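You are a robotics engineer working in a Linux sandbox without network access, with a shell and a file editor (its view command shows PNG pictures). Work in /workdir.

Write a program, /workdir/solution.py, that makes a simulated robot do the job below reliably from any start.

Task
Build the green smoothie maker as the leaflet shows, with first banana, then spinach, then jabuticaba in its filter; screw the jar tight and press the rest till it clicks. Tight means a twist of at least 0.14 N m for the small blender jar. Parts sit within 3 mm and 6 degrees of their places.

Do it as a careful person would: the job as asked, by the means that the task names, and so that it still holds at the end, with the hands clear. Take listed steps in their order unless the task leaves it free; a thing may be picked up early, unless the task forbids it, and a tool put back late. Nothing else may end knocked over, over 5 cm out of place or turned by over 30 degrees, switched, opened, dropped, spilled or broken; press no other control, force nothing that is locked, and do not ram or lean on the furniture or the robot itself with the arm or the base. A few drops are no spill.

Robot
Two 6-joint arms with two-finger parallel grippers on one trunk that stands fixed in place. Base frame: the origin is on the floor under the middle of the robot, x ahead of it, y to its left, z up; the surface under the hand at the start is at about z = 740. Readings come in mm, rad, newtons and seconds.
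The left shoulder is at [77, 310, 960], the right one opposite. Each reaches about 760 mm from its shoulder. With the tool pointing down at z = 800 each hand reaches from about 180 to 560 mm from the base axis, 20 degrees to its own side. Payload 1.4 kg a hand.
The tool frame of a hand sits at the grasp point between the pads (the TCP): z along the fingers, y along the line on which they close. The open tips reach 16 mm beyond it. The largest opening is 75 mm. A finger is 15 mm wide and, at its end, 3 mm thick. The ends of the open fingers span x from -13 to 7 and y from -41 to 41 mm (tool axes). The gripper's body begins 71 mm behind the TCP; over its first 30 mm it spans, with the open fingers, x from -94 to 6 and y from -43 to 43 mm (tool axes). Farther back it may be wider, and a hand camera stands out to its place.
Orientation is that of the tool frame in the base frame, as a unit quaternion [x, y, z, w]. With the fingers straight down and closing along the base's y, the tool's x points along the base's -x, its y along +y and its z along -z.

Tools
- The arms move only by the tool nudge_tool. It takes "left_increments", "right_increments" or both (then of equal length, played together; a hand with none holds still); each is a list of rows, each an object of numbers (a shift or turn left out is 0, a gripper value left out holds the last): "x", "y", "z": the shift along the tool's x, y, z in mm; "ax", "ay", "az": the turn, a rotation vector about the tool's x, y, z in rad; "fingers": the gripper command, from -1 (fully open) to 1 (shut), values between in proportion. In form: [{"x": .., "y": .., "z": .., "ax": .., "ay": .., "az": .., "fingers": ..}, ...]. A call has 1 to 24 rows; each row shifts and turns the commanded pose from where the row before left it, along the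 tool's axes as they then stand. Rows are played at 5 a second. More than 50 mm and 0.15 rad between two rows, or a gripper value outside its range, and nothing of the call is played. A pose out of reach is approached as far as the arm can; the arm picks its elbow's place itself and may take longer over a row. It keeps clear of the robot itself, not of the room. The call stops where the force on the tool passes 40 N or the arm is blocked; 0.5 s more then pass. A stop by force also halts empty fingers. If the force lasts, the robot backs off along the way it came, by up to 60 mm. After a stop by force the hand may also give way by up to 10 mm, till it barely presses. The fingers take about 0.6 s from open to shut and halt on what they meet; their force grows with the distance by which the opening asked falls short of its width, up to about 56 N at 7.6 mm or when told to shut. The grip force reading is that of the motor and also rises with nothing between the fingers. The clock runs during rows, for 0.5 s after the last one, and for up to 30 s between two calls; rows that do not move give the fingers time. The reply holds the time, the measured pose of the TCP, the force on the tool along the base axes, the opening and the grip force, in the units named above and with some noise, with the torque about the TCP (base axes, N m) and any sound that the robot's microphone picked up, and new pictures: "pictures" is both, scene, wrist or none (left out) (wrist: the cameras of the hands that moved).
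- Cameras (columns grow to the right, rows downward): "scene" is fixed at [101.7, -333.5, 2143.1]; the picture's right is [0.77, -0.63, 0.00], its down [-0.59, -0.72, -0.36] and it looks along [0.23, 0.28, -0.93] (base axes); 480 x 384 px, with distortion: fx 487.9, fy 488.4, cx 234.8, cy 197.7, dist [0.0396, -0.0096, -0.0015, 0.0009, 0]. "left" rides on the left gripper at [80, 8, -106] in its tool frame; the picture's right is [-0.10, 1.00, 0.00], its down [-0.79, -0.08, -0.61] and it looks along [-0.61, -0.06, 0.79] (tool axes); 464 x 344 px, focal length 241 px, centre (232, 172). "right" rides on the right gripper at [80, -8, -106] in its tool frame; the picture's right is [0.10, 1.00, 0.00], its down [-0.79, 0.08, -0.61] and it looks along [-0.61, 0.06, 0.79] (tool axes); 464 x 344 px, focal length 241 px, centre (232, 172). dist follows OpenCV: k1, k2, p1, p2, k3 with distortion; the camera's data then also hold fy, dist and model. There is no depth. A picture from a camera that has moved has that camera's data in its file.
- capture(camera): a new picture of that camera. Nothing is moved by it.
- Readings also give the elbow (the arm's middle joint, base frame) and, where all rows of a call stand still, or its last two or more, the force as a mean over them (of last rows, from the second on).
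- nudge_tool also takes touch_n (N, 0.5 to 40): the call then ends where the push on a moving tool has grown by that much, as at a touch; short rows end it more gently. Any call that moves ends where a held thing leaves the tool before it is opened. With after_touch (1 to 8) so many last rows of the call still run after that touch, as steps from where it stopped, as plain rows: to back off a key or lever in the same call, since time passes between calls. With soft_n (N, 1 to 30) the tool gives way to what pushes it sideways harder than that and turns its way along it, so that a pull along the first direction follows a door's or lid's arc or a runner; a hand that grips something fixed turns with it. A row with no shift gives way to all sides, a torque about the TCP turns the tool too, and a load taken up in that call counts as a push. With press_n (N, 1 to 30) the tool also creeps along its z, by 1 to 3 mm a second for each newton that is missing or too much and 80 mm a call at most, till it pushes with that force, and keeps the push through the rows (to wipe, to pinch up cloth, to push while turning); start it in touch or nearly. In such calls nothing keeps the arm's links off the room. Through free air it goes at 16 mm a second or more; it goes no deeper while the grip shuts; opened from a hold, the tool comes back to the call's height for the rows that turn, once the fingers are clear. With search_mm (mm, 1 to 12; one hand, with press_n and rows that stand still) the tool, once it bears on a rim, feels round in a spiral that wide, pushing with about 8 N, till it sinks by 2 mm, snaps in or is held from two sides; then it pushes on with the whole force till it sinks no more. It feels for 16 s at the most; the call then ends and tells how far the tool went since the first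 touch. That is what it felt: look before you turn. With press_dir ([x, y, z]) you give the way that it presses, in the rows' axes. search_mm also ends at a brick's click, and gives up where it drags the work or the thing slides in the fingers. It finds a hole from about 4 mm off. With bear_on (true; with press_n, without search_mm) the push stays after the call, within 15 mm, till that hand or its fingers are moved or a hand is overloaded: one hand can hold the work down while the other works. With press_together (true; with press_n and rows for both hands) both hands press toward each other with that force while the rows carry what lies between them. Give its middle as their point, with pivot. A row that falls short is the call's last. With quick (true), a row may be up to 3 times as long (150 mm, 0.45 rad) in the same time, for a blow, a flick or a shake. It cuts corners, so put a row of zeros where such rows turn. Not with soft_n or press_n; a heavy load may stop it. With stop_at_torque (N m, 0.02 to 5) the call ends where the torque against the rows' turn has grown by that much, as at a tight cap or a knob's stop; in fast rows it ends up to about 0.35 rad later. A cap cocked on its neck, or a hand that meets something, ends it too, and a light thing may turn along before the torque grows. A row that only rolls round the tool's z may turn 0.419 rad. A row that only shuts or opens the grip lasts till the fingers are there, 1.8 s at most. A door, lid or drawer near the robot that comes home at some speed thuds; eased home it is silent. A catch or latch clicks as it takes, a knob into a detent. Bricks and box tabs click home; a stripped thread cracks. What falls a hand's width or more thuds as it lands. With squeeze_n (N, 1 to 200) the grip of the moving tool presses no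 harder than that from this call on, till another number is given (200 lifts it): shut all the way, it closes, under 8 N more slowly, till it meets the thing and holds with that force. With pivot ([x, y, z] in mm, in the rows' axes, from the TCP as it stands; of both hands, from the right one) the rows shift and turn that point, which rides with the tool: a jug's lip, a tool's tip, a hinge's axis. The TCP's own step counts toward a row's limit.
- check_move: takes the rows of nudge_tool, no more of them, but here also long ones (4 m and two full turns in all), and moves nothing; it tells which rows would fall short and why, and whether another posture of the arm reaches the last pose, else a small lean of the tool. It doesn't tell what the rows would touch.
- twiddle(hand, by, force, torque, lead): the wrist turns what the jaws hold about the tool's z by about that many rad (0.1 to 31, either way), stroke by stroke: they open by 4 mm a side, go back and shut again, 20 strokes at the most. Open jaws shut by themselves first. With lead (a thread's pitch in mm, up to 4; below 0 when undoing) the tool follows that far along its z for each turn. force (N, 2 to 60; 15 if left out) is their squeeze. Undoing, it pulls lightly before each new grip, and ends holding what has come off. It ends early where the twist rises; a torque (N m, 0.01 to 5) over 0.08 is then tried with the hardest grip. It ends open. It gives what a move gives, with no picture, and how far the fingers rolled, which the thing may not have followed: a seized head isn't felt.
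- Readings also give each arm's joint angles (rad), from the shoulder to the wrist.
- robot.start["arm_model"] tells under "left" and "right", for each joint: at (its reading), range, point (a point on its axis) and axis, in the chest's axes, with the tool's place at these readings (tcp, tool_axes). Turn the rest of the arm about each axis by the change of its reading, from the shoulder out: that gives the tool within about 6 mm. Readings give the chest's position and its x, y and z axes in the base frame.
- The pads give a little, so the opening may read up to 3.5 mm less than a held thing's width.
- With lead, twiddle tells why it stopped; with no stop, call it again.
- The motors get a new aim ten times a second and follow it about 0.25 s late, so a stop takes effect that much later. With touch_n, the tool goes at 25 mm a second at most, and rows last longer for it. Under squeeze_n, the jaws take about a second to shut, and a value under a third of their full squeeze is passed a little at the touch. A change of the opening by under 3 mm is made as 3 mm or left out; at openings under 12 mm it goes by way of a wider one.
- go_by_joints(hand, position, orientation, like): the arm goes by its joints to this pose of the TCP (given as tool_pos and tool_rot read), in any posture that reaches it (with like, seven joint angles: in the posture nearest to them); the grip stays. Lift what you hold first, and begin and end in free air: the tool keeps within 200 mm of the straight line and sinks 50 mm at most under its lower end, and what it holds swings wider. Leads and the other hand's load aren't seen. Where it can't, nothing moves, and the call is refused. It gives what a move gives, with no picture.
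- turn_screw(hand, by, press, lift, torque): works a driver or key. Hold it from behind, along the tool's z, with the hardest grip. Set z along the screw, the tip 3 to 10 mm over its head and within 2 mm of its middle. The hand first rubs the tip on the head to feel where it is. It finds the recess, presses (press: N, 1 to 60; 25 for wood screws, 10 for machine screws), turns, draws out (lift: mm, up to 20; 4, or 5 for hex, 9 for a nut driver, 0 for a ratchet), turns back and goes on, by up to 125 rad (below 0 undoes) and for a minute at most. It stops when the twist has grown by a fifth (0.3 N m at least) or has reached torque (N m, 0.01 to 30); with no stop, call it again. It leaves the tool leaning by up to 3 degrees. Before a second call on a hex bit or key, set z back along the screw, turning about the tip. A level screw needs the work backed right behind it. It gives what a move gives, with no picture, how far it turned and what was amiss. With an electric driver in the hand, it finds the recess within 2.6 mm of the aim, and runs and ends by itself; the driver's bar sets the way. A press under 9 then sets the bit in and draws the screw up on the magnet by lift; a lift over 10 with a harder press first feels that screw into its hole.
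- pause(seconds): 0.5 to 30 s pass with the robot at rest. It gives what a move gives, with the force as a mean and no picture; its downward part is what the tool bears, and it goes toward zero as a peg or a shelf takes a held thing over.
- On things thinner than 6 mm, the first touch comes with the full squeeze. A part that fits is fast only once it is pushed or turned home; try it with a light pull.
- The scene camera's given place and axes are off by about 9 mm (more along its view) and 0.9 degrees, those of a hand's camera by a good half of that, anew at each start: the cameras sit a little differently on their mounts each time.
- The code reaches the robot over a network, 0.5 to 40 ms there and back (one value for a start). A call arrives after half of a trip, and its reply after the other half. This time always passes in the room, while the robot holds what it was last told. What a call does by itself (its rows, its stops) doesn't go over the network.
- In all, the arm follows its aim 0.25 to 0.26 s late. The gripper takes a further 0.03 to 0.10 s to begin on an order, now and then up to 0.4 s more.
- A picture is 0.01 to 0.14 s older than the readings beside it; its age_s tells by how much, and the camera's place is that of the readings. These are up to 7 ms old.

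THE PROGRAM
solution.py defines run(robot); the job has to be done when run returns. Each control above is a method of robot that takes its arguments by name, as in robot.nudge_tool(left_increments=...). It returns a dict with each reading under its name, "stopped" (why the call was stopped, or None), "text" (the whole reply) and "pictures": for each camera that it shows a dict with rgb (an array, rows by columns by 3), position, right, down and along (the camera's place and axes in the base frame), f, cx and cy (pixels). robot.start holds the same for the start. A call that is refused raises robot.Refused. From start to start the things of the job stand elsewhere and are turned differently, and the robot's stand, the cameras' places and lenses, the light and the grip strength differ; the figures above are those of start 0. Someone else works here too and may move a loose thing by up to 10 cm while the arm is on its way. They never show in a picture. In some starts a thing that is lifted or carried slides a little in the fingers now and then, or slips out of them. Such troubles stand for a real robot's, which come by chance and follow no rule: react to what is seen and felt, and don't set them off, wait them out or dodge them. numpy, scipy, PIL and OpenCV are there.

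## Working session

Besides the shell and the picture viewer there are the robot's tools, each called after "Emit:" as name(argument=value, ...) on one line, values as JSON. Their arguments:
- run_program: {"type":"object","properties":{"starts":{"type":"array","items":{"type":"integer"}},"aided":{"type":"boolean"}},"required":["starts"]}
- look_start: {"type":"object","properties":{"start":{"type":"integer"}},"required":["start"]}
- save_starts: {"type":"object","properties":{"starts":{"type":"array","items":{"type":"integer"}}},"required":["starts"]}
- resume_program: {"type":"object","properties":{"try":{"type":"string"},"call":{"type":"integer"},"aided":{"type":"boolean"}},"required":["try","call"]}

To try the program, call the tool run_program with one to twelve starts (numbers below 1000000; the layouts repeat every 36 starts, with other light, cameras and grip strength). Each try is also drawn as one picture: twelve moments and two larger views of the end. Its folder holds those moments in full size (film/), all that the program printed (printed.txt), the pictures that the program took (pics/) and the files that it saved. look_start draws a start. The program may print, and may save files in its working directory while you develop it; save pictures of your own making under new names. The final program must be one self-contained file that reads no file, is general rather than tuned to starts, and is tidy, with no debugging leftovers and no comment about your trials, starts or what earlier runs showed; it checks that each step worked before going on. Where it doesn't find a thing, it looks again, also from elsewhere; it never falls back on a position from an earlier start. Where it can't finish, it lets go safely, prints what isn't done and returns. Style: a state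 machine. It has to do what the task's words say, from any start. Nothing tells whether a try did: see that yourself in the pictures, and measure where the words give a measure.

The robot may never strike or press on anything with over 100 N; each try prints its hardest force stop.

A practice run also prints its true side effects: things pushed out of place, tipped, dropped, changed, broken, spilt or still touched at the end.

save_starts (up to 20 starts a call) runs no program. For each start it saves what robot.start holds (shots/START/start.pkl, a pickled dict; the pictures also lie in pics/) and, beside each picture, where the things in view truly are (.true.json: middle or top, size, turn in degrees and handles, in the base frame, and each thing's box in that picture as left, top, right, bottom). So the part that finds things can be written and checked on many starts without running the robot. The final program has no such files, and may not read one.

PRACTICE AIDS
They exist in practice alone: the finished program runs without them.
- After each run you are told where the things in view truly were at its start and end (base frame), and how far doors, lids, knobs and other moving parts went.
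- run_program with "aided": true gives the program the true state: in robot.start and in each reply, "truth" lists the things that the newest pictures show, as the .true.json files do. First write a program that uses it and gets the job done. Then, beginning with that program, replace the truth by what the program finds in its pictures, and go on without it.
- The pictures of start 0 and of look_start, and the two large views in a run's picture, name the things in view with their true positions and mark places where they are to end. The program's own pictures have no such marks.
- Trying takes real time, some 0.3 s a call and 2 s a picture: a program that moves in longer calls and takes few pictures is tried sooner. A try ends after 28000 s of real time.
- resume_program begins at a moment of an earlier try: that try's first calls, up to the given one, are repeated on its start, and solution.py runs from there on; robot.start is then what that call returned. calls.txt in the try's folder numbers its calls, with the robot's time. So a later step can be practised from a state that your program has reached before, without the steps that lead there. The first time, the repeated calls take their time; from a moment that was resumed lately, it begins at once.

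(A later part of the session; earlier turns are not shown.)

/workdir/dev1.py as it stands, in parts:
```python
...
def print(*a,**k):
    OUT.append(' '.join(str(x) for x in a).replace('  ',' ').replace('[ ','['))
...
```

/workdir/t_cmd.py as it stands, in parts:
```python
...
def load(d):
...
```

```bash
cd /workdir; grep -v "final\|look" runs/058_start394/log.txt | cut -c1-170 | head -40
```

```text
  #361 t524 r {'seconds': 2} f [0.5 -0.3 -2.9] w 4.5 gf 50.3 | 
wait 4.5
  #362 t527 r {'seconds': 2} f [-0.9 0.4 -1.6] w 4.5 gf 50.2 | 
wait 4.5
  #363 t529 r {'seconds': 2} f [0.5 -0.4 -1.7] w 4.5 gf 50.0 | 
wait 4.5
  #364 t531 r f [2.2 0.8 -1.4] w 0.0 gf 38.2 | stopped in row 5 (right hand): the held thing left the tool; the commanded pose is now the measured one
the right arm fell short: stopped in row 5 (right hand): the held thing left the tool; the commanded pose is now the measured one z [574.5 -241.8  70.5] yaw 5.75981620310
[622.0, -232.0, 796.0] 72 -138.0
  #367 t532 r {'seconds': 0.5} f [-0.7 -0.7 0.2] w 0.0 gf 38.3 | 
[639.0, -235.0, 781.0] 89 -149.0
  #370 t533 r {'seconds': 0.5} f [0.2 -1.3 0. ] w 0.0 gf 38.6 | 
[639.0, -235.0, 781.0] 89 -149.0
  #373 t534 r {'seconds': 0.5} f [-0.4 0.4 0.2] w 0.0 gf 38.5 | 
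```

```bash
cd /workdir && python3 - <<'E'
import json,pickle,numpy as np
for t in json.load(open('shots/34/pics/000_scene.true.json'))['things']:
    if t['name'] in('beige fruit board','small blender jar','grey draining board'): print({k:v for k,v in t.items() if k not in('box',)})
E
python3 - <<'E'
import cv2,pickle,numpy as np
L=pickle.load(open('/workdir/runs/058_start394/looks.pkl','rb')); L0=pickle.load(open('/workdir/runs/056_start394/looks.pkl','rb'))
ims=[cv2.rotate(l['pic']['rgb'][:,:,::-1].copy(),cv2.ROTATE_180) for l in (L0[115],L[0],L[2],L0[114],L[1],L[3])]
cv2.imwrite('/workdir/v.png',np.vstack([np.hstack(ims[:3]),np.hstack(ims[3:])]))
E
```

```text
{'name': 'small blender jar', 'centre': [552.0, -266.0, 823.0], 'size': [140.0, 102.0, 150.0], 'yaw': -96.0, 'tilt': 0, 'foot_top_z': [748.0, 898.0]}
{'name': 'grey draining board', 'centre': [443.0, 325.0, 747.0], 'size': [280.0, 340.0, 15.0], 'yaw': -92.0, 'tilt': 0, 'foot_top_z': [740.0, 755.0]}
{'name': 'beige fruit board', 'centre': [449.0, -296.0, 746.0], 'size': [280.0, 340.0, 12.0], 'yaw': -96.0, 'tilt': 0, 'foot_top_z': [740.0, 752.0]}
```

View /workdir/v.png

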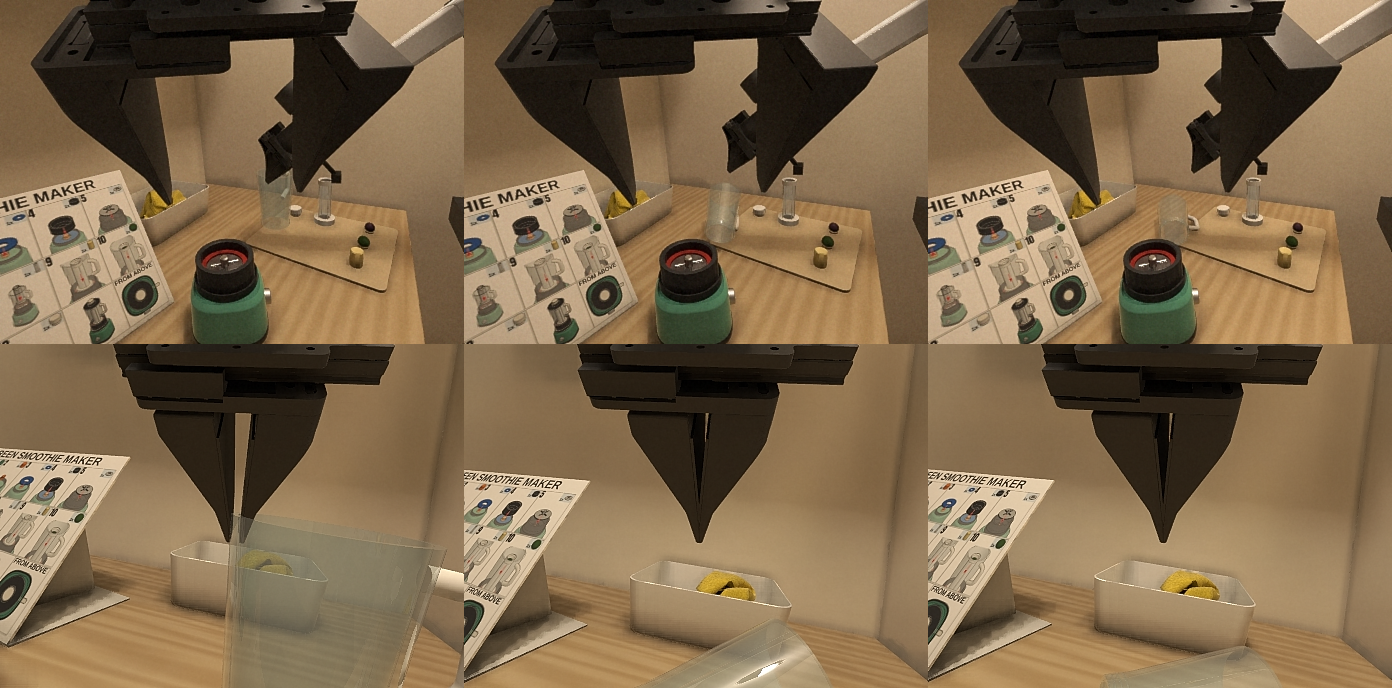

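```bash
cd /workdir && ls && wc -l src/*.py && cat build.sh
```

```text
V.pkl
V2.pkl
W.pkl
W2.pkl
__pycache__
ba.py
ba2.py
build.sh
cal.pkl
cams.pkl
cams2.pkl
cmd.pkl
core.py
crop.py
dbg.py
dev0.py
dev1.py
devlib.py
ed.py
errs.sh
finger.pkl
judge.py
lib0.py
mk.py
mock.py
mont.py
o1.txt
o2.txt
old
pics
plot.py
rep.sh
replay.py
runs
saved.py
shares.py
shots
show.py
show2.py
show3.py
show4.py
solution.py
src
start0
stop.py
t1.py
t2.py
t3.py
t4.py
t_at.py
t_ban.py
t_ban2.py
t_body.py
t_body2.py
t_calls.py
t_cmd.py
t_cmd2.py
t_cmd3.py
t_coll.py
t_dir.py
t_el.py
t_false.py
t_fit.py
t_fit2.py
t_flex.py
t_fric.py
t_fruit.py
t_go.py
t_goes.py
t_hold.py
t_pinch.py
t_pinch2.py
t_pop.py
t_post.py
t_rel.py
t_rel2.py
t_rimreach.py
t_rows.py
t_scr.sh
t_seq.py
t_slide.py
t_surv.py
t_trim.py
u1.py
u10.py
u11.py
u12.py
u13.py
u14.py
u15.py
u16.py
u17.py
u2.py
u20.py
u21.py
u22.py
u23.py
u24.py
u25.py
u26.py
u27.py
u28.py
u3.py
u30.py
u4.py
u5.py
u6.py
u7.py
u8.py
u9.py
up.py
v
v.png
v1.png
x1.py
x2.py
x3.py
x4.py
x_a.py
x_cap.py
x_fric.py
x_fruit.py
x_lid.py
x_pinch.py
x_pop.py
x_slip.py
x_slip2.py
x_trim.py
  140 src/a_geometry.py
   99 src/b_shapes.py
  180 src/c_vision.py
  362 src/d_belief.py
  282 src/e_arm.py
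  771 src/f_job.py
 1834 total
#!/bin/bash
# build.sh [extra files...] -> solution.py (dev build when extras are given)
cd /workdir; cat src/[a-z]_*.py "$@" > solution.py; cat src/[a-z]_*.py > core.py; python3 -m py_compile solution.py
```

```bash
cd /workdir && cat src/f_job.py
```

```text
# ---------------------------------------------------------------- the job

@dataclass(frozen=True)
class Step:
    """How a part is gripped and set in."""
    name: str
    low: float              # height of the fingertips over its foot
    width: float            # of what they pinch
    squeeze: float          # N
    mouth: float            # height of its foot over the base's deck where it is lined up,
    down: float             # where it is let go,
    seat: float             # and where it comes to rest
    wall: float = 0.0       # radius of the wall that is pinched, unless it is gripped across
    flare: float = 0.0      # rad by which that wall widens upward
    weight: float = 0.0     # N, where it bends the arm
    touch: float = 0.0      # N with which it is set down, unless it is let fall
    sound: str = ""         # that tells that it is fast; the jar's thread takes it with a jerk that may pop the collar
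    bare: tuple = ()        # the parts whose catches can be pressed from above once it is in

    @property
    def clicks(self):
        return self.sound == "snap"


STEPS = (
    Step("clutch", 6, 23.5, 40, 16, 2, 0.4, touch=3, sound="snap", bare=("clutch",)),
    Step("pad", 1.5, 30.1, 14, 19, 19, 0, wall=34.2, bare=("clutch",)),
    Step("collar", 27, 8.5, 50, 20, 7, 6, wall=45, touch=3, sound="snap", bare=("collar", "clutch")),
    Step("impeller", 13.5, 12.7, 50, 54, 22, 22, touch=3),
    Step("gasket", -1, 7.8, 12, 52, 52, 26, wall=35.8),
    Step("jar", 134, 4.0, 200, 54, 39, 35.5, wall=47.4, flare=0.093, weight=3, sound="pop"),
    Step("filter", 129, 40.5, 30, 42, 30, 26),
    Step("banana", 27, 26.9, 3.5, 171, 152, 44),
    Step("spinach", 10, 27.6, 3.5, 168, 168, 83.5),
    Step("jabuticaba", 9, 25.5, 3.5, 168, 168, 112.5),
    Step("lid", 15, 46.7, 50, 187, 172.5, 172, touch=3, sound="snap", bare=("lid",)),
    Step("cap", 17, 40.2, 50, 205, 187.5, 187, touch=3, sound="snap", bare=("lid", "cap")),
)
# Where to press a part for its catch to close: height over the deck, the fingers' opening, and how far ahead.
FACES = {"clutch": (17.4, 10, 0), "collar": (22, 42, 6), "lid": (185, 66, 0), "cap": (215, 20, 0)}
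FRUIT = ("banana", "spinach", "jabuticaba")
BALLS = FRUIT[1:]
LANDMARKS = ("base", "collar", "pad", "jar", "filter", "lid")
SEARCH_ORDER = ("pad", "gasket", "clutch", *FRUIT[::-1], "base", "collar", "lid", "filter", "jar", "cap", "impeller")

# Rounds of poses (x, y, z, yaw, pitch) from which the left camera sees the table; the right one mirrors them.
LOOKOUTS = (((330, 300, 1005, 0, 0), (430, 300, 980, 0, 8), (440, 120, 990, -0.4, 20), (320, 300, 935, 0, 45)),
            ((380, 400, 990, -0.5, 20), (380, 200, 990, 0.5, 20), (260, 200, 1000, -0.4, 0), (500, 300, 980, 0, 25)))

MOST_TRIES = 10         # for each part
CLICK_FORCES = (12, 17, 22, 26)     # N
RIM_RADIUS = 49.4       # of the jar
PINCH_DEPTH = 11.0      # of the fingertips below that rim
THREAD_PITCH = 4.0
THREAD_TURN = 6.32      # rad till the jar is tight
STROKE = 0.95           # rad that the wrist turns the jar in one go
SWINGS = (-0.45, 0.35)  # rad by which a hand at the base may point beside its straight way there
STALL = 0.5             # N m, as read; well over the twist that makes the jar tight
HOLD_FORCE = 8.0        # N
HANDLE_ROOM = (-2.85, 1.2)  # the bearings between which the jar's handle keeps clear of a hand on the collar


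class State(Enum):
    SURVEY = auto()     # find all parts
    LOCATE = auto()     # make sure of the next one
    SEEK = auto()       # find it anew
    GRASP = auto()
    CARRY = auto()
    INSERT = auto()
    RELEASE = auto()
    CHECK = auto()
    TAMP = auto()       # press it with the fingertips till it clicks
    LEVEL = auto()      # tap a rubber ring that hangs askew
    REGRIP = auto()     # take up any other part that does
    SCREW = auto()
    TIGHTEN = auto()
    REFASTEN = auto()   # close a catch that has popped open
    ADVANCE = auto()
    RECOVER = auto()
    PUT_BACK = auto()
    GIVE_UP = auto()
    FINISH = auto()
    END = auto()


class Job:
    """The state machine. Each state has a method of its name, which returns the next state.

    One arm, the worker, handles the part while the other one, the observer, watches from the side.
    """

    def __init__(self, robot):
        self.robot = robot
        self.arms = [Arm(robot, side, slice(i * LIMB_ERRORS, (i + 1) * LIMB_ERRORS)) for i, side in enumerate(SIDES)]
        self.belief = Belief(self.arms)
        for arm in self.arms:
            arm.belief = self.belief
        self.worker, self.observer = self.arms
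        self.parts = self.belief.parts
        self.base = self.parts["base"]
        self.state, self.todo, self.tries = State.SURVEY, list(STEPS), 0
        self.yaw, self.pitch, self.aside, self.swing = 0.0, 0.0, 0.0, 0.0   # of the present grip
        self.yaws_tried = []
        self.origin = None                                  # where the part was taken from, and at what yaw
        self.sank, self.tamped, self.slipped = False, False, False
        self.left_open = 0                                  # catches of earlier parts
        self.knob = 0.0                                     # its bearing on the base
        self.felt = np.zeros(3)                             # how far beside its seen place the fingers feel the jar
        self.screwed = 0.0                                  # rad

    def run(self):
        while self.state is not State.END:
            try:
                self.state = getattr(self, self.state.name.lower())()
            except (Trouble, self.robot.Refused) as trouble:
                following = self.again(State.RECOVER, trouble)
                self.state = {State.GIVE_UP: State.FINISH, State.FINISH: State.END}.get(self.state, following)
        undone = [step.name for step in self.todo] + ["a catch that has popped open"] * (self.left_open > 0)
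        print(f"Not done: {', '.join(undone)}." if undone else "The smoothie maker is built.")

    def again(self, state, why):
        """Another try from this state, unless there have been too many."""
        print(f"{self.state.name.lower()}: {why}")
        self.tries += 1
        return state if self.tries <= MOST_TRIES else State.GIVE_UP

    @property
    def step(self):
        return self.todo[0]

    @property
    def part(self):
        return self.parts[self.step.name]

    @property
    def top(self):
        """The height over the deck of what is built so far."""
        return max(part.foot[2] + part.shape.height for part in self.parts.values()
                   if self.base in (part, part.carrier)) - self.base.foot[2]

    @property
    def caught(self):
        return self.step.sound in self.belief.sounds

    @property
    def open_catches(self):
        """How many catches, up to that of the present part, have yet to click or have popped open again."""
        sounds = self.belief.sounds
        return max(self.left_open + self.step.clicks + sounds.count("pop") - sounds.count("snap"), 0)

    def on_axis(self, height):
        return carry(self.base.pose, height * UP)

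    def off_seat(self, height):
        """How far the part lies from having its foot at this height over the deck."""
        pivot = self.part.shape.pivot
        return carry(self.part.pose, pivot * UP) - self.on_axis(height + pivot)

    def seat(self, height, deviations):
        self.belief.put(self.part, pose_of(turn(self.part.yaw * UP), height * UP), deviations, self.base)

    def gripping(self):
        width = self.step.width
        return max(0.4 * width, width - 9) < self.worker.opening < width + 6

    # ------------------------------------------------------------ seeing

    def sight_loose(self, view, but=()):
        """The parts on the table that are seen where they should be, and those that are missed there."""
        shown = [part for part in map(self.parts.get, SEARCH_ORDER) if part.found and not part.carrier
                 and part not in but and self.belief.shown_share(view, part) > 0.45]
        seen = [part for part in shown if self.belief.sight(view, part)]
        return seen, [part for part in shown if part not in seen]

    def sight_landmarks(self, view, names=LANDMARKS[:2]):
        return any([self.belief.sight(view, part, 0 if part.carrier else 3) for part in map(self.parts.get, names)
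                    if self.base in (part, part.carrier) and part is not self.part])

    def watch(self, leeway=3, margin=0.0):
        """Both cameras look at the assembly. Tells whether the part was seen, or is held too deep in the jar for that."""
        part, in_place = self.part, False
        seen = deep = part.held and self.off_seat(self.top - 45)[2] < 0
        for arm in (self.observer, self.worker):
            view = arm.look()
            in_place |= self.sight_landmarks(view)
            self.sight_landmarks(view, LANDMARKS[2:])
            seen |= self.belief.sight(view, part, 0 if deep or seen and part.pale and not part.held else leeway, margin)
        if not in_place:
            raise Trouble("the base is not seen where it was")
        return seen

    def lookouts(self):
        return [[(arm, pose_of(leaning(sign * yaw, pitch), (x, sign * y, z)))
                 for arm, sign in zip(self.arms, (1, -1)) for x, y, z, yaw, pitch in poses] for poses in LOOKOUTS]

    def look_for(self, parts, rounds, height_doubt):
        """Looks from round after round of poses till all these parts are found. Tells whether they were."""
        views = []
        for posts in rounds:
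            for arm, pose in posts:
                if parts and pose is not None and arm.reaches(pose, 0.62) and self.part.carrier is not arm:
                    arm.travel(pose, opening=OPEN)
                    views.append(arm.look())
                    self.sight_loose(views[-1], but=parts)
                    parts = [part for part in parts if part.pale or not self.belief.search(views[-1:], part, height_doubt)]
            parts = [part for part in parts if not self.belief.search(views, part, height_doubt)]
        return not parts

    def find_anew(self, arm, part, height_doubt):
        """Looks for the part about its last place, and then all over the table."""
        near = [(arm, arm.vantage(part.foot + part.shape.height / 2 * UP, 330, slant, swing))
                for slant, swing in ((48, 0), (55, 0.5), (55, -0.5), (35, 0))] if part.found else []
        if not self.look_for([part], [near, *self.lookouts()], height_doubt):
            raise Trouble(f"the {part.name} is not to be found")

    def observe(self, elsewhere=False):
        """Brings the observer to its post, or to one farther round, and makes sure of the base."""
        arm, height = self.observer, (self.step.mouth + self.part.shape.height) / 2
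        distance, swing = (400, 0.15) if self.step.name == "jar" else (340 + 0.6 * self.step.wall, 0.25)
        for _ in range(3):
            pose = arm.vantage(self.on_axis(height), distance, 62, 0.72 if elsewhere else swing, below=12)
            if pose is None:
                raise Trouble(f"the {arm.side} arm has no place to watch the base from")
            if np.linalg.norm(pose[:3, 3] - arm.pose[:3, 3]) > 25:
                arm.travel(pose, opening=OPEN)
            view = arm.look()
            if self.sight_landmarks(view):
                return
            if not self.belief.search([view], self.base, 1.0):
                self.find_anew(arm, self.base, 1.0)
        raise Trouble("the base is not seen from the side")

    def look_twice(self):
        """A view of the assembly from each arm."""
        views = [arm.look() for arm in self.arms]
        for view in views:
            self.sight_landmarks(view)
        return views

    # ------------------------------------------------------------ picking up

    def survey(self):
        rounds = self.lookouts()
        for arm in self.arms:
            arm.go(next(pose for posted, pose in rounds[0] if posted is arm), opening=OPEN)
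            pictures = [Picture(self.robot.start["pictures"][arm.side]), arm.look().picture]
            arm.mount = fit_mount(pictures, arm.mount, OPEN)
        self.look_for([self.parts[name] for name in SEARCH_ORDER if not self.parts[name].found], rounds, 0.7)
        if not self.base.found:
            raise Trouble("the base is not to be found")
        return State.LOCATE

    def locate(self):
        part = self.part
        if not part.found:
            return self.again(State.SEEK, f"the {part.name} has not been seen yet")
        self.worker, self.observer = self.arms if part.foot[1] > 0 else self.arms[::-1]
        self.observe()
        if part.name == "jar":
            self.knob = self.belief.find_bearing(self.look_twice(), self.base, KNOB)
        middle, swing = part.foot + part.shape.height / 2 * UP, (0, 0, 0.4, -0.4)[self.tries % 4]
        pose = self.worker.vantage(middle, 235 + 0.6 * part.shape.height, 45, swing)
        if pose is None:
            raise Trouble(f"the {part.name} is out of reach")
        self.worker.travel(pose, opening=self.step.width + 20)
        view = self.worker.look()
        seen, missed = self.sight_loose(view)
        for other in missed:
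            if not other.pale and other not in (part, self.base):
                self.belief.search([view], other, 4.0)
        if part not in seen:
            return self.again(State.SEEK, f"the {part.name} is not where it was")
        if part.name == "jar":
            part.yaw = self.belief.find_bearing([view], part, HANDLE)
        return State.GRASP

    def seek(self):
        self.find_anew(self.worker, self.part, 5.0)
        return State.LOCATE

    def grip(self, point, yaw, pitch, aside):
        """The tool's pose on the part, with the fingertips as low as this point on its axis."""
        return fingertips_at(point, yaw, pitch, aside, 5.5 if self.step.flare else 0, self.step.flare)

    def over(self, gap):
        """The present grip, so far above the part."""
        point = carry(self.part.pose, self.step.low * UP) + gap * UP
        return self.worker.leaned(self.grip(point, self.yaw, self.pitch, self.aside), point, 0.62)

    def handle_turn(self):
        """By how much the jar has to be turned for its handle to end a quarter turn from the knob, as in the leaflet."""
        return wrapped(self.knob + np.pi / 2 + THREAD_TURN - self.part.yaw)

    def plan_grip(self):
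        """Chooses a grip that is free here and leans far enough to reach the part's place on the base."""
        arm, step, part, grips = self.worker, self.step, self.part, []
        point, is_jar = part.foot + step.low * UP, step.name == "jar"
        inner = step.wall if arm.side == "right" else -step.wall
        for aside in {inner, -inner}:
            here, there = (arm.toward(foot, aside) for foot in (part.foot, self.base.foot))
            extra = is_jar * wrapped(self.handle_turn() + here - there)
            swing = np.clip(extra / 2, *SWINGS)
< truncated lines 305-432 >
...lf.watch()
        return self.caught or self.off_seat(self.step.down)[2] < 4

    def insert(self):
        arm, step = self.worker, self.step
        for attempt, beside in enumerate((0, 0, *(2.5 * heading(2.5 * k) for k in range(5)))):
            if attempt or step.name == "jar":
                self.observe(elsewhere=attempt % 2)
            self.line_up(beside)
            if step.down < step.mouth:
                self.slide(step.down, pace=2, as_it_stands=True)
            self.sank = step.down == step.mouth or self.sinks(step.touch) or step.weight > 0 and self.sinks(2)
            if self.sank:
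                if step.clicks and not step.wall:
                    self.press_home(arm)
                return State.RELEASE
            if arm.effort[2] < 0:
                arm.push(-step.weight)
            self.slide(step.mouth + 4, pace=3)
        raise Trouble(f"the {step.name} does not go in")

    def clear_away(self):
        if self.worker.effort.any():
            self.worker.push(0)
        self.worker.rise(self.on_axis(self.top + 20)[2])

    def release(self):
        arm, step = self.worker, self.step
        if arm.effort[2] < 0:
            arm.push(0)
        self.seat(step.seat, spread(1.5, 2, 2))
        arm.set_fingers(max(arm.opening, step.width) + (7 if self.part.shape.rubber else 15))
        self.clear_away()
        self.tamped = False
        return State.CHECK

    # ------------------------------------------------------------ making sure that a part is home

    def seen_about(self, height):
        """Whether the part is seen about this height over the deck, from the observer's post or from another."""
        for elsewhere in (False, True):
            if elsewhere:
                self.observe(elsewhere)
            for deviations in (spread(1, 1.5, 1), spread(3, 5, 6)):
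                self.seat(height, deviations)
                if self.watch(margin=0.08 * self.slipped):
                    return True
        self.seat(self.step.seat, spread(1))
        return False

    def fruit_fell(self):
        """Whether the filter's mesh has darkened where the fruit is to lie."""
        before, view = self.observer.picture, self.observer.look()
        points = self.on_axis(self.step.seat + 0.6 * self.part.shape.height) + np.array(list(product((-4, 0, 4), repeat=3)))
        return view.picture.darkening(before, carry(inverse(view.camera), points)) > 0.05

    def check(self):
        part, step = self.part, self.step
        if step.name in FRUIT:
            seen = self.fruit_fell()
            askew = not seen and self.seen_about(step.down + 8)
        else:
            seen = self.seen_about(step.seat)
            askew = np.linalg.norm(self.off_seat(step.seat)) > 4.5 + 0.04 * part.shape.pivot or tilt_of(part.pose) > 6
        if not self.caught:
            if not (seen or askew or self.sank and step.touch):
                if self.look_for([part], self.lookouts()[:1], 5.0):
                    return self.again(State.LOCATE, f"the {part.name} has fallen to the table")
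                if self.slipped:
                    return self.again(State.SEEK, f"the {part.name} has not fallen into its place")
            if step.clicks and not self.tamped:
                return State.TAMP
            if step.clicks:
                return self.again(State.REGRIP if askew or self.tries % 3 == 2 else State.TAMP, f"the {part.name} has not clicked")
            if askew:
                return self.again(State.LEVEL if part.shape.rubber else State.REGRIP, f"the {part.name} sits askew")
        self.seat(step.seat, spread(0.5, 1, 0.5))
        if step.name == "jar":
            return State.SCREW
        return State.REFASTEN if self.open_catches and self.belief.sounds else State.ADVANCE

    def reach_down(self, spot, opening, ahead=0):
        """Brings the fingertips down onto a spot, which is given in the base's frame."""
        arm = self.worker

        def over(gap):
            point = carry(self.base.pose, spot) + gap * UP
            return arm.leaned(fingertips_at(point, arm.toward(point), self.pitch, ahead=ahead), point, 0.62)

        arm.travel(over(self.top - spot[2] + 15), pace=15, opening=opening)
        self.watch()
        arm.go(over(8), pace=8)
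        arm.settle_at(over(5), slack=1.0)
        arm.go(shifted(arm.pose, -6 * UP), pace=3)

    def press_face(self, name):
        height, opening, ahead = FACES[name]
        self.reach_down(height * UP, opening, ahead)
        self.worker.push(3)
        self.press_home(self.worker)
        self.clear_away()

    def tamp(self):
        self.press_face(self.step.name)
        self.sank, self.tamped = False, True
        return State.CHECK

    @property
    def collar_is_free(self):
        jar = self.parts["jar"]
        return jar.carrier is not self.base or HANDLE_ROOM[0] - 0.1 < wrapped(jar.yaw) < HANDLE_ROOM[1]

    def over_collar(self, back, gap):
        """The left hand's pose beside the jar's neck, so far back from and above the collar's rim."""
        return fingertips_at(self.on_axis(47 + gap), self.arms[0].toward(self.base.foot) - 0.2, 68, ahead=-26 - back)

    def touch_collar(self):
        arm = self.arms[0]
        arm.travel(self.over_collar(90, 40), opening=OPEN)
        for back, gap, pace in ((25, 12, 15), (0, 7, 6), (0, 0, 3)):
            self.sight_landmarks(arm.look())
            arm.go(self.over_collar(back, gap), pace=pace)
        arm.push(3)

    def leave_collar(self):
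        self.arms[0].push(0)
        self.arms[0].go(self.over_collar(10, 10), self.over_collar(90, 40), pace=12)

    def refasten(self):
        """A catch closes only under a press on its own part, so each part that may have popped gets one."""
        for _ in range(2):
            if self.open_catches and self.parts["impeller"].carrier is self.base and self.collar_is_free:
                self.touch_collar()
                self.press_home(self.arms[0])
                self.leave_collar()
                self.observe()
            for name in self.step.bare:
                if self.open_catches:
                    self.press_face(name)
        return State.ADVANCE

    def level(self):
        part = self.part
        ring = carry(part.local, self.step.wall * np.array([heading(k / 10) for k in range(63)]) + part.shape.height * UP)
        spot = ring[(ring[:, 2] + 0.3 * np.linalg.norm(ring[:, :2], axis=1)).argmax()]
        self.reach_down(spot, 3)
        self.worker.push(4, toward=self.on_axis(spot[2] - 80))
        self.clear_away()
        return State.CHECK

    def regrip(self):
        arm = self.worker
        self.observe()
        self.yaw = self.yaw_at_base
        arm.travel(self.over(self.top + 15 - self.off_seat(0)[2] - self.step.low), pace=15, opening=self.step.width + 15)
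        self.watch()
        arm.go(self.over(3), pace=6)
        self.take()
        if self.caught:
            return State.RELEASE
        self.slide(self.hover, pace=5)
        return State.CARRY

    def advance(self):
        self.left_open, self.tries, self.screwed, self.yaws_tried = self.open_catches, 0, 0.0, []
        self.slipped = False
        self.belief.sounds.clear()
        self.todo.pop(0)
        return State.LOCATE if self.todo else State.FINISH

    # ------------------------------------------------------------ screwing the jar on

    def astride(self, swing, depth, pitch):
        """The worker's pose with the jar's wall between its fingers, which reach so deep below the rim."""
        point, flare = self.on_axis(self.part.local[2, 3] + self.part.shape.height - depth) + self.felt, self.step.flare
        return fingertips_at(point, self.worker.toward(point) + 0.13 - swing, pitch,
                             flare * max(depth, 0) - RIM_RADIUS + 1, 0.55 * max(depth, 0), flare)

    def over_rim(self):
        arm = self.worker
        self.pitch = next((pitch for pitch in range(54, 72, 2) if all(
            arm.reaches(self.astride(swing, -6, pitch), 0.95) for swing in (0, STROKE))), 72)
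        pose = self.astride(0, -18, self.pitch)
        arm.travel(arm.leaned(pose, carry(pose, CORNER), 0.62), pace=25, opening=24)

    def pinch_rim(self):
        """Takes the jar's wall between the fingers. Where they pull the hand as they shut is where the wall is."""
        arm = self.worker
        self.over_rim()
        arm.go(self.astride(0, 0, self.pitch), self.astride(0, PINCH_DEPTH - 2, self.pitch), pace=5)
        for _ in range(3):
            goal = self.astride(0, PINCH_DEPTH, self.pitch)
            arm.settle_at(goal, slack=1.3, leeway=1.0)
            arm.set_fingers(0, squeeze_n=self.step.squeeze)
            across, pulled = unit(goal[:3, 1] * (1, 1, 0)), carry(arm.pose, TIP) - carry(goal, TIP)
            self.felt = np.clip(self.felt + across * np.clip(0.5 * pulled @ across, -1.5, 1.5), -2.5, 2.5)
            if self.gripping() and pulled[2] < PINCH_DEPTH / 2:
                return
            arm.set_fingers(24)
        raise Trouble("the fingers missed the jar's rim")

    def stroke(self, angle):
        """Turns the jar clockwise by its rim, pushing it toward its seat. Tells whether it stalled.

        Near the thread's end it goes bit by bit. The joints' friction shows as twist, but never twice running.
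        """
        self.pinch_rim()
        arm, jar, seat = self.worker, self.part, self.on_axis(6) + self.felt
        arm.push(7, seat)
        start, twists, stalled = arm.pose, [0.0], False
        poses = [turned_about(seat, -turned * UP) @ start for turned in np.linspace(0, angle, int(angle / 0.06) + 2)[1:]]
        try:
            if self.screwed + angle < THREAD_TURN - 0.7:
                arm.push(7, seat, poses, pace=18)
            else:
                while poses and not stalled:
                    arm.push(7, seat, [poses.pop(0)])
                    twists.append(arm.twist_about(seat))
                    stalled = min(twists[-2:]) > STALL or twists[-1] > 2 * STALL
        finally:
            turned = -change_between(start, arm.pose)[5]
            jar.yaw, self.screwed = jar.yaw - turned, self.screwed + turned
            self.seat(self.step.seat - THREAD_PITCH * min(self.screwed / (2 * np.pi), 1), spread(0.7, 1, 0.5))
        arm.push(0)
        arm.set_fingers(24)
        self.clear_away()
        return stalled

    def screw(self):
        """Runs the jar down its thread, and leaves the handle where it has room to go on beside a hand on the collar."""
        self.observer, self.worker = self.arms
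        self.observe()
        if self.screwed:
            self.part.yaw = self.belief.find_bearing(self.look_twice(), self.part, HANDLE, self.part.yaw, 0.5)
        to_go = max(THREAD_TURN - self.screwed, 0)
        angle = to_go - 1.1 if to_go > 1.3 else 0
        if not HANDLE_ROOM[0] + to_go - angle + 0.35 < wrapped(self.part.yaw - angle) < HANDLE_ROOM[1] - 0.2:
            angle += (self.part.yaw - angle - HANDLE_ROOM[1] + 0.4) % (2 * np.pi)
        count = int(np.ceil(angle / STROKE))
        for _ in range(count):
            if self.stroke(angle / count):
                break
        return State.TIGHTEN

    def tighten(self):
        """The jar is tight when it stalls right after a fresh grip, or turns a loose collar along under the other hand."""
        holder, holding, tight = self.observer, self.collar_is_free, False
        self.over_rim()
        if holding:
            self.touch_collar()
            self.press_home(holder)
        for _ in range(4):
            before, room = self.screwed, wrapped(self.part.yaw) - HANDLE_ROOM[0] if holding else STROKE
            if tight or room < 0.2:
                break
            if holding:
                holder.push(HOLD_FORCE)
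            tight = self.stroke(min(STROKE, room)) and THREAD_TURN - 0.6 < self.screwed < before + 0.4
            tight |= holding and self.open_catches > 0 and self.screwed > THREAD_TURN + 0.5
            if holding:
                self.press_home(holder)
        if holding:
            self.leave_collar()
        if not tight:
            return self.again(State.SCREW, "the jar is not tight yet")
        self.seat(30.5, spread(0.5, 1, 0.5))
        return State.ADVANCE

    # ------------------------------------------------------------ when something goes wrong

    def over_base(self):
        return np.linalg.norm(self.off_seat(0)[:2]) < 30

    def recover(self):
        if not self.base.found:
            return State.SURVEY
        part = self.part
        if part.held:
            self.worker.nudge(2 * STILL)
            self.slipped = not self.gripping()
            if not (self.slipped or self.caught):
                self.worker.push(-self.step.weight)
                if self.over_base():
                    self.slide(self.hover, pace=6)
                return State.PUT_BACK if self.tries % 3 == 0 else State.CARRY
            if self.over_base():
                return State.RELEASE
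            self.belief.put(part, pose_of(position=(*part.foot[:2], part.shape.rests_at)), spread(30, 5))
        self.let_go()
        if part.carrier is self.base:
            self.observe()
            return State.SCREW if self.screwed else State.CHECK
        self.withdraw()
        return State.SEEK if self.slipped else State.LOCATE

    def put_back(self):
        arm, (foot, yaw) = self.worker, self.origin
        arm.travel(self.holding(foot + 30 * UP, yaw), pace=25)
        arm.go(self.holding(foot, yaw), pace=4)
        arm.push(0)
        self.belief.put(self.part, pose_of(position=foot), spread(3, 1, 0.3))
        self.let_go()
        return State.LOCATE

    def let_go(self):
        """Takes both hands off whatever they touch."""
        for arm in (self.worker, self.observer):
            if arm.effort.any():
                arm.push(0)
            if arm.opening < self.step.width + 10:
                arm.set_fingers(self.step.width + 15)
            if arm.clearance(arm.pose) < 10:
                tip = carry(arm.pose, CORNER)
                if not self.base.found or np.linalg.norm((tip - self.base.foot)[:2]) > 70:
                    arm.rise(tip[2] + 45)
                elif tip[2] > self.on_axis(self.top - 80)[2]:
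                    arm.rise(self.on_axis(self.top + 20)[2])
                else:
                    arm.go(*(shifted(arm.pose, up * UP - back * heading(arm.toward(tip))) for back, up in ((10, 10), (90, 40))), pace=10)

    def give_up(self):
        if self.part.held and self.gripping() and not self.caught:
            if self.over_base():
                self.slide(self.hover, pace=6)
            self.put_back()
        else:
            self.let_go()
        return State.FINISH

    def withdraw(self):
        for arm in (self.worker, self.observer):
            arm.travel(next(pose for posted, pose in self.lookouts()[0] if posted is arm))

    def finish(self):
        self.withdraw()
        return State.END


def run(robot):
    Job(robot).run()
```

```bash
cd /workdir && sed -n 292,436p src/f_job.py
```

```text
    def handle_turn(self):
        """By how much the jar has to be turned for its handle to end a quarter turn from the knob, as in the leaflet."""
        return wrapped(self.knob + np.pi / 2 + THREAD_TURN - self.part.yaw)

    def plan_grip(self):
        """Chooses a grip that is free here and leans far enough to reach the part's place on the base."""
        arm, step, part, grips = self.worker, self.step, self.part, []
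        point, is_jar = part.foot + step.low * UP, step.name == "jar"
        inner = step.wall if arm.side == "right" else -step.wall
        for aside in {inner, -inner}:
            here, there = (arm.toward(foot, aside) for foot in (part.foot, self.base.foot))
            extra = is_jar * wrapped(self.handle_turn() + here - there)
            swing = np.clip(extra / 2, *SWINGS)
            needed = 2 + next((pitch for pitch in range(22, 70, 2) if step.name in BALLS or all(
                arm.reaches(self.grip(self.on_axis(z + step.low), there + swing, pitch, aside))
                for z in (step.down, step.mouth))), 70)
            for less, turned in product(range(0, 21, 2), (0, 0.25, -0.25, 0.5, -0.5, 0.8, -0.8)):
                yaw = here + np.clip(swing - extra, -0.9, 0.9) + turned
                pose = self.grip(point, yaw, needed - less, aside)
                by_handle = is_jar and np.cos(part.yaw - yaw - np.sign(aside) * np.pi / 2) > 0.6
                if not by_handle and arm.reaches(pose) and arm.reaches(shifted(pose, 45 * UP)):
                    free = min(arm.clearance(pose, but=part), 10)
                    failed = sum(abs(yaw - tried) < 0.15 for tried in self.yaws_tried)
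                    merit = free - less - 3 * abs(turned) - 4 * (aside != inner) - 2 * failed
                    grips += [(merit, yaw, needed - less, aside, swing)] * int(free > 0)
        if not grips:
            raise Trouble(f"there is no free grip on the {step.name}")
        self.yaw, self.pitch, self.aside, self.swing = max(grips)[1:]
        self.yaws_tried.append(self.yaw)

    def take(self):
        """Shuts the fingers on the part, from just above it. They centre it between them."""
        arm, part, step = self.worker, self.part, self.step
        goal = self.over(0)
        arm.settle_at(goal, slack=1.0)
        miss = carry(inverse(arm.pose), goal[:3, 3]) * (1, 0, 1)
        arm.set_fingers(0, squeeze_n=step.squeeze)
        if not self.gripping():
            raise Trouble(f"the fingers closed to {arm.opening:.0f} mm on the {step.name}")
        upright = pose_of(turn(part.yaw * UP), carry(part.pose, step.low * UP) - step.low * UP)
        deviations = np.r_[1.5, 2 if part.shape.rubber else 0.7, 1.5, np.radians([0.7 if step.flare else 2, 3, 2])]
        self.belief.put(part, shifted(inverse(goal) @ upright, miss), deviations, arm)
        self.sank, self.slipped = False, False
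        if step.weight:
            arm.push(-step.weight)

    def grasp(self):
        arm, part = self.worker, self.part
        self.plan_grip()
        clear = part.shape.height - self.step.low + 10
        arm.travel(self.over(clear + 20), pace=25)
        seen = self.belief.sight(arm.look(), part)
        arm.go(self.over(clear), pace=10)
        if not (self.belief.sight(arm.look(), part) or seen):
            return self.again(State.SEEK, f"the {part.name} is not where it was")
        arm.go(self.over(3), pace=6)
        self.belief.sight(arm.look(), part)
        self.origin = part.foot, self.yaw
        self.take()
        arm.rise(part.foot[2] + self.step.low + 35)
        self.belief.sight(arm.look(), part)
        return State.CARRY

    # ------------------------------------------------------------ setting in

    def holding(self, foot, yaw, elbow=0.75):
        """The tool pose that holds the part upright with its foot at this point, or as nearly as the arm reaches."""
        part = self.part
        axes = turn(yaw * UP) @ part.axes.T
        return self.worker.leaned(pose_of(axes, foot - axes @ part.local[:3, 3]), foot + part.shape.pivot * UP, elbow)

    @property
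    def yaw_at_base(self):
        return self.worker.toward(self.base.foot, self.aside) + self.swing

    def held_at(self, height):
        elbow = 0.75 if height > self.step.mouth + 12 or self.step.name in BALLS else 0.62
        return self.holding(self.on_axis(height), self.yaw_at_base, elbow)

    @property
    def hover(self):
        return max(self.top + 25, self.step.mouth + 15)

    def slide(self, height, pace, as_it_stands=False):
        """Moves the held part along the base's axis, or from just where it is along a line beside that."""
        start = self.off_seat(0)[2]
        kept = inverse(self.held_at(start)) @ self.worker.pose if as_it_stands else np.eye(4)
        heights = np.linspace(start, height, int(abs(height - start) / 25) + 2)[1:]
        self.worker.go(*(self.held_at(z) @ kept for z in heights), pace=pace)

    def feel_held(self):
        if not self.gripping():
            raise Trouble(f"the {self.step.name} has left the fingers")

    def watch_held(self):
        self.feel_held()
        if not self.watch() and not self.watch(leeway=8):
            raise Trouble(f"the {self.step.name} is not seen in the fingers")

    def carry(self):
        """The jar's own hand does not see the base past it, so the observer watches it from both posts."""
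        part, is_jar = self.part, self.step.name == "jar"
        self.observe(elsewhere=is_jar)
        self.feel_held()
        self.worker.travel(self.held_at(self.hover), pace=25)
        self.watch_held()
        if is_jar:
            part.yaw = self.belief.find_bearing([self.observer.look()], part, HANDLE, part.yaw, 0.25)
            self.swing = np.clip(self.swing + self.handle_turn(), *SWINGS)
            self.slide(self.hover, pace=10)
            self.watch_held()
        while self.off_seat(self.step.mouth)[2] > 90:
            self.slide(self.off_seat(70)[2], pace=8)
            self.watch_held()
        self.slide(self.step.mouth + 4, pace=6)
        if is_jar:
            self.watch_held()
        return State.INSERT

    def line_up(self, beside):
        arm, part, mouth = self.worker, self.part, self.step.mouth
        for _ in range(4):
            self.watch_held()
            if np.linalg.norm(change_between(arm.pose, self.held_at(mouth))[3:5]) > 0.04:
                self.slide(mouth + 4, pace=4)
            elif np.linalg.norm((self.off_seat(mouth) - beside) * (1, 1, 0.5)) < 1.25:
                break
            arm.settle(carry(part.pose, part.shape.pivot * UP), self.on_axis(mouth + part.shape.pivot) + beside)

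    def press_home(self, arm):
        """Presses harder and harder, till a catch is heard to close."""
        snaps = self.belief.sounds.count("snap")
        for newtons in CLICK_FORCES:
            if self.open_catches and self.belief.sounds.count("snap") == snaps:
                arm.press(newtons)

    def sinks(self, newtons):
        """Whether the part goes down to where it is let go, under so much of a push."""
        if newtons:
            self.worker.push(newtons)
        self.watch()
        return self.caught or self.off_seat(self.step.down)[2] < 4

    def insert(self):
        arm, step = self.worker, self.step
```

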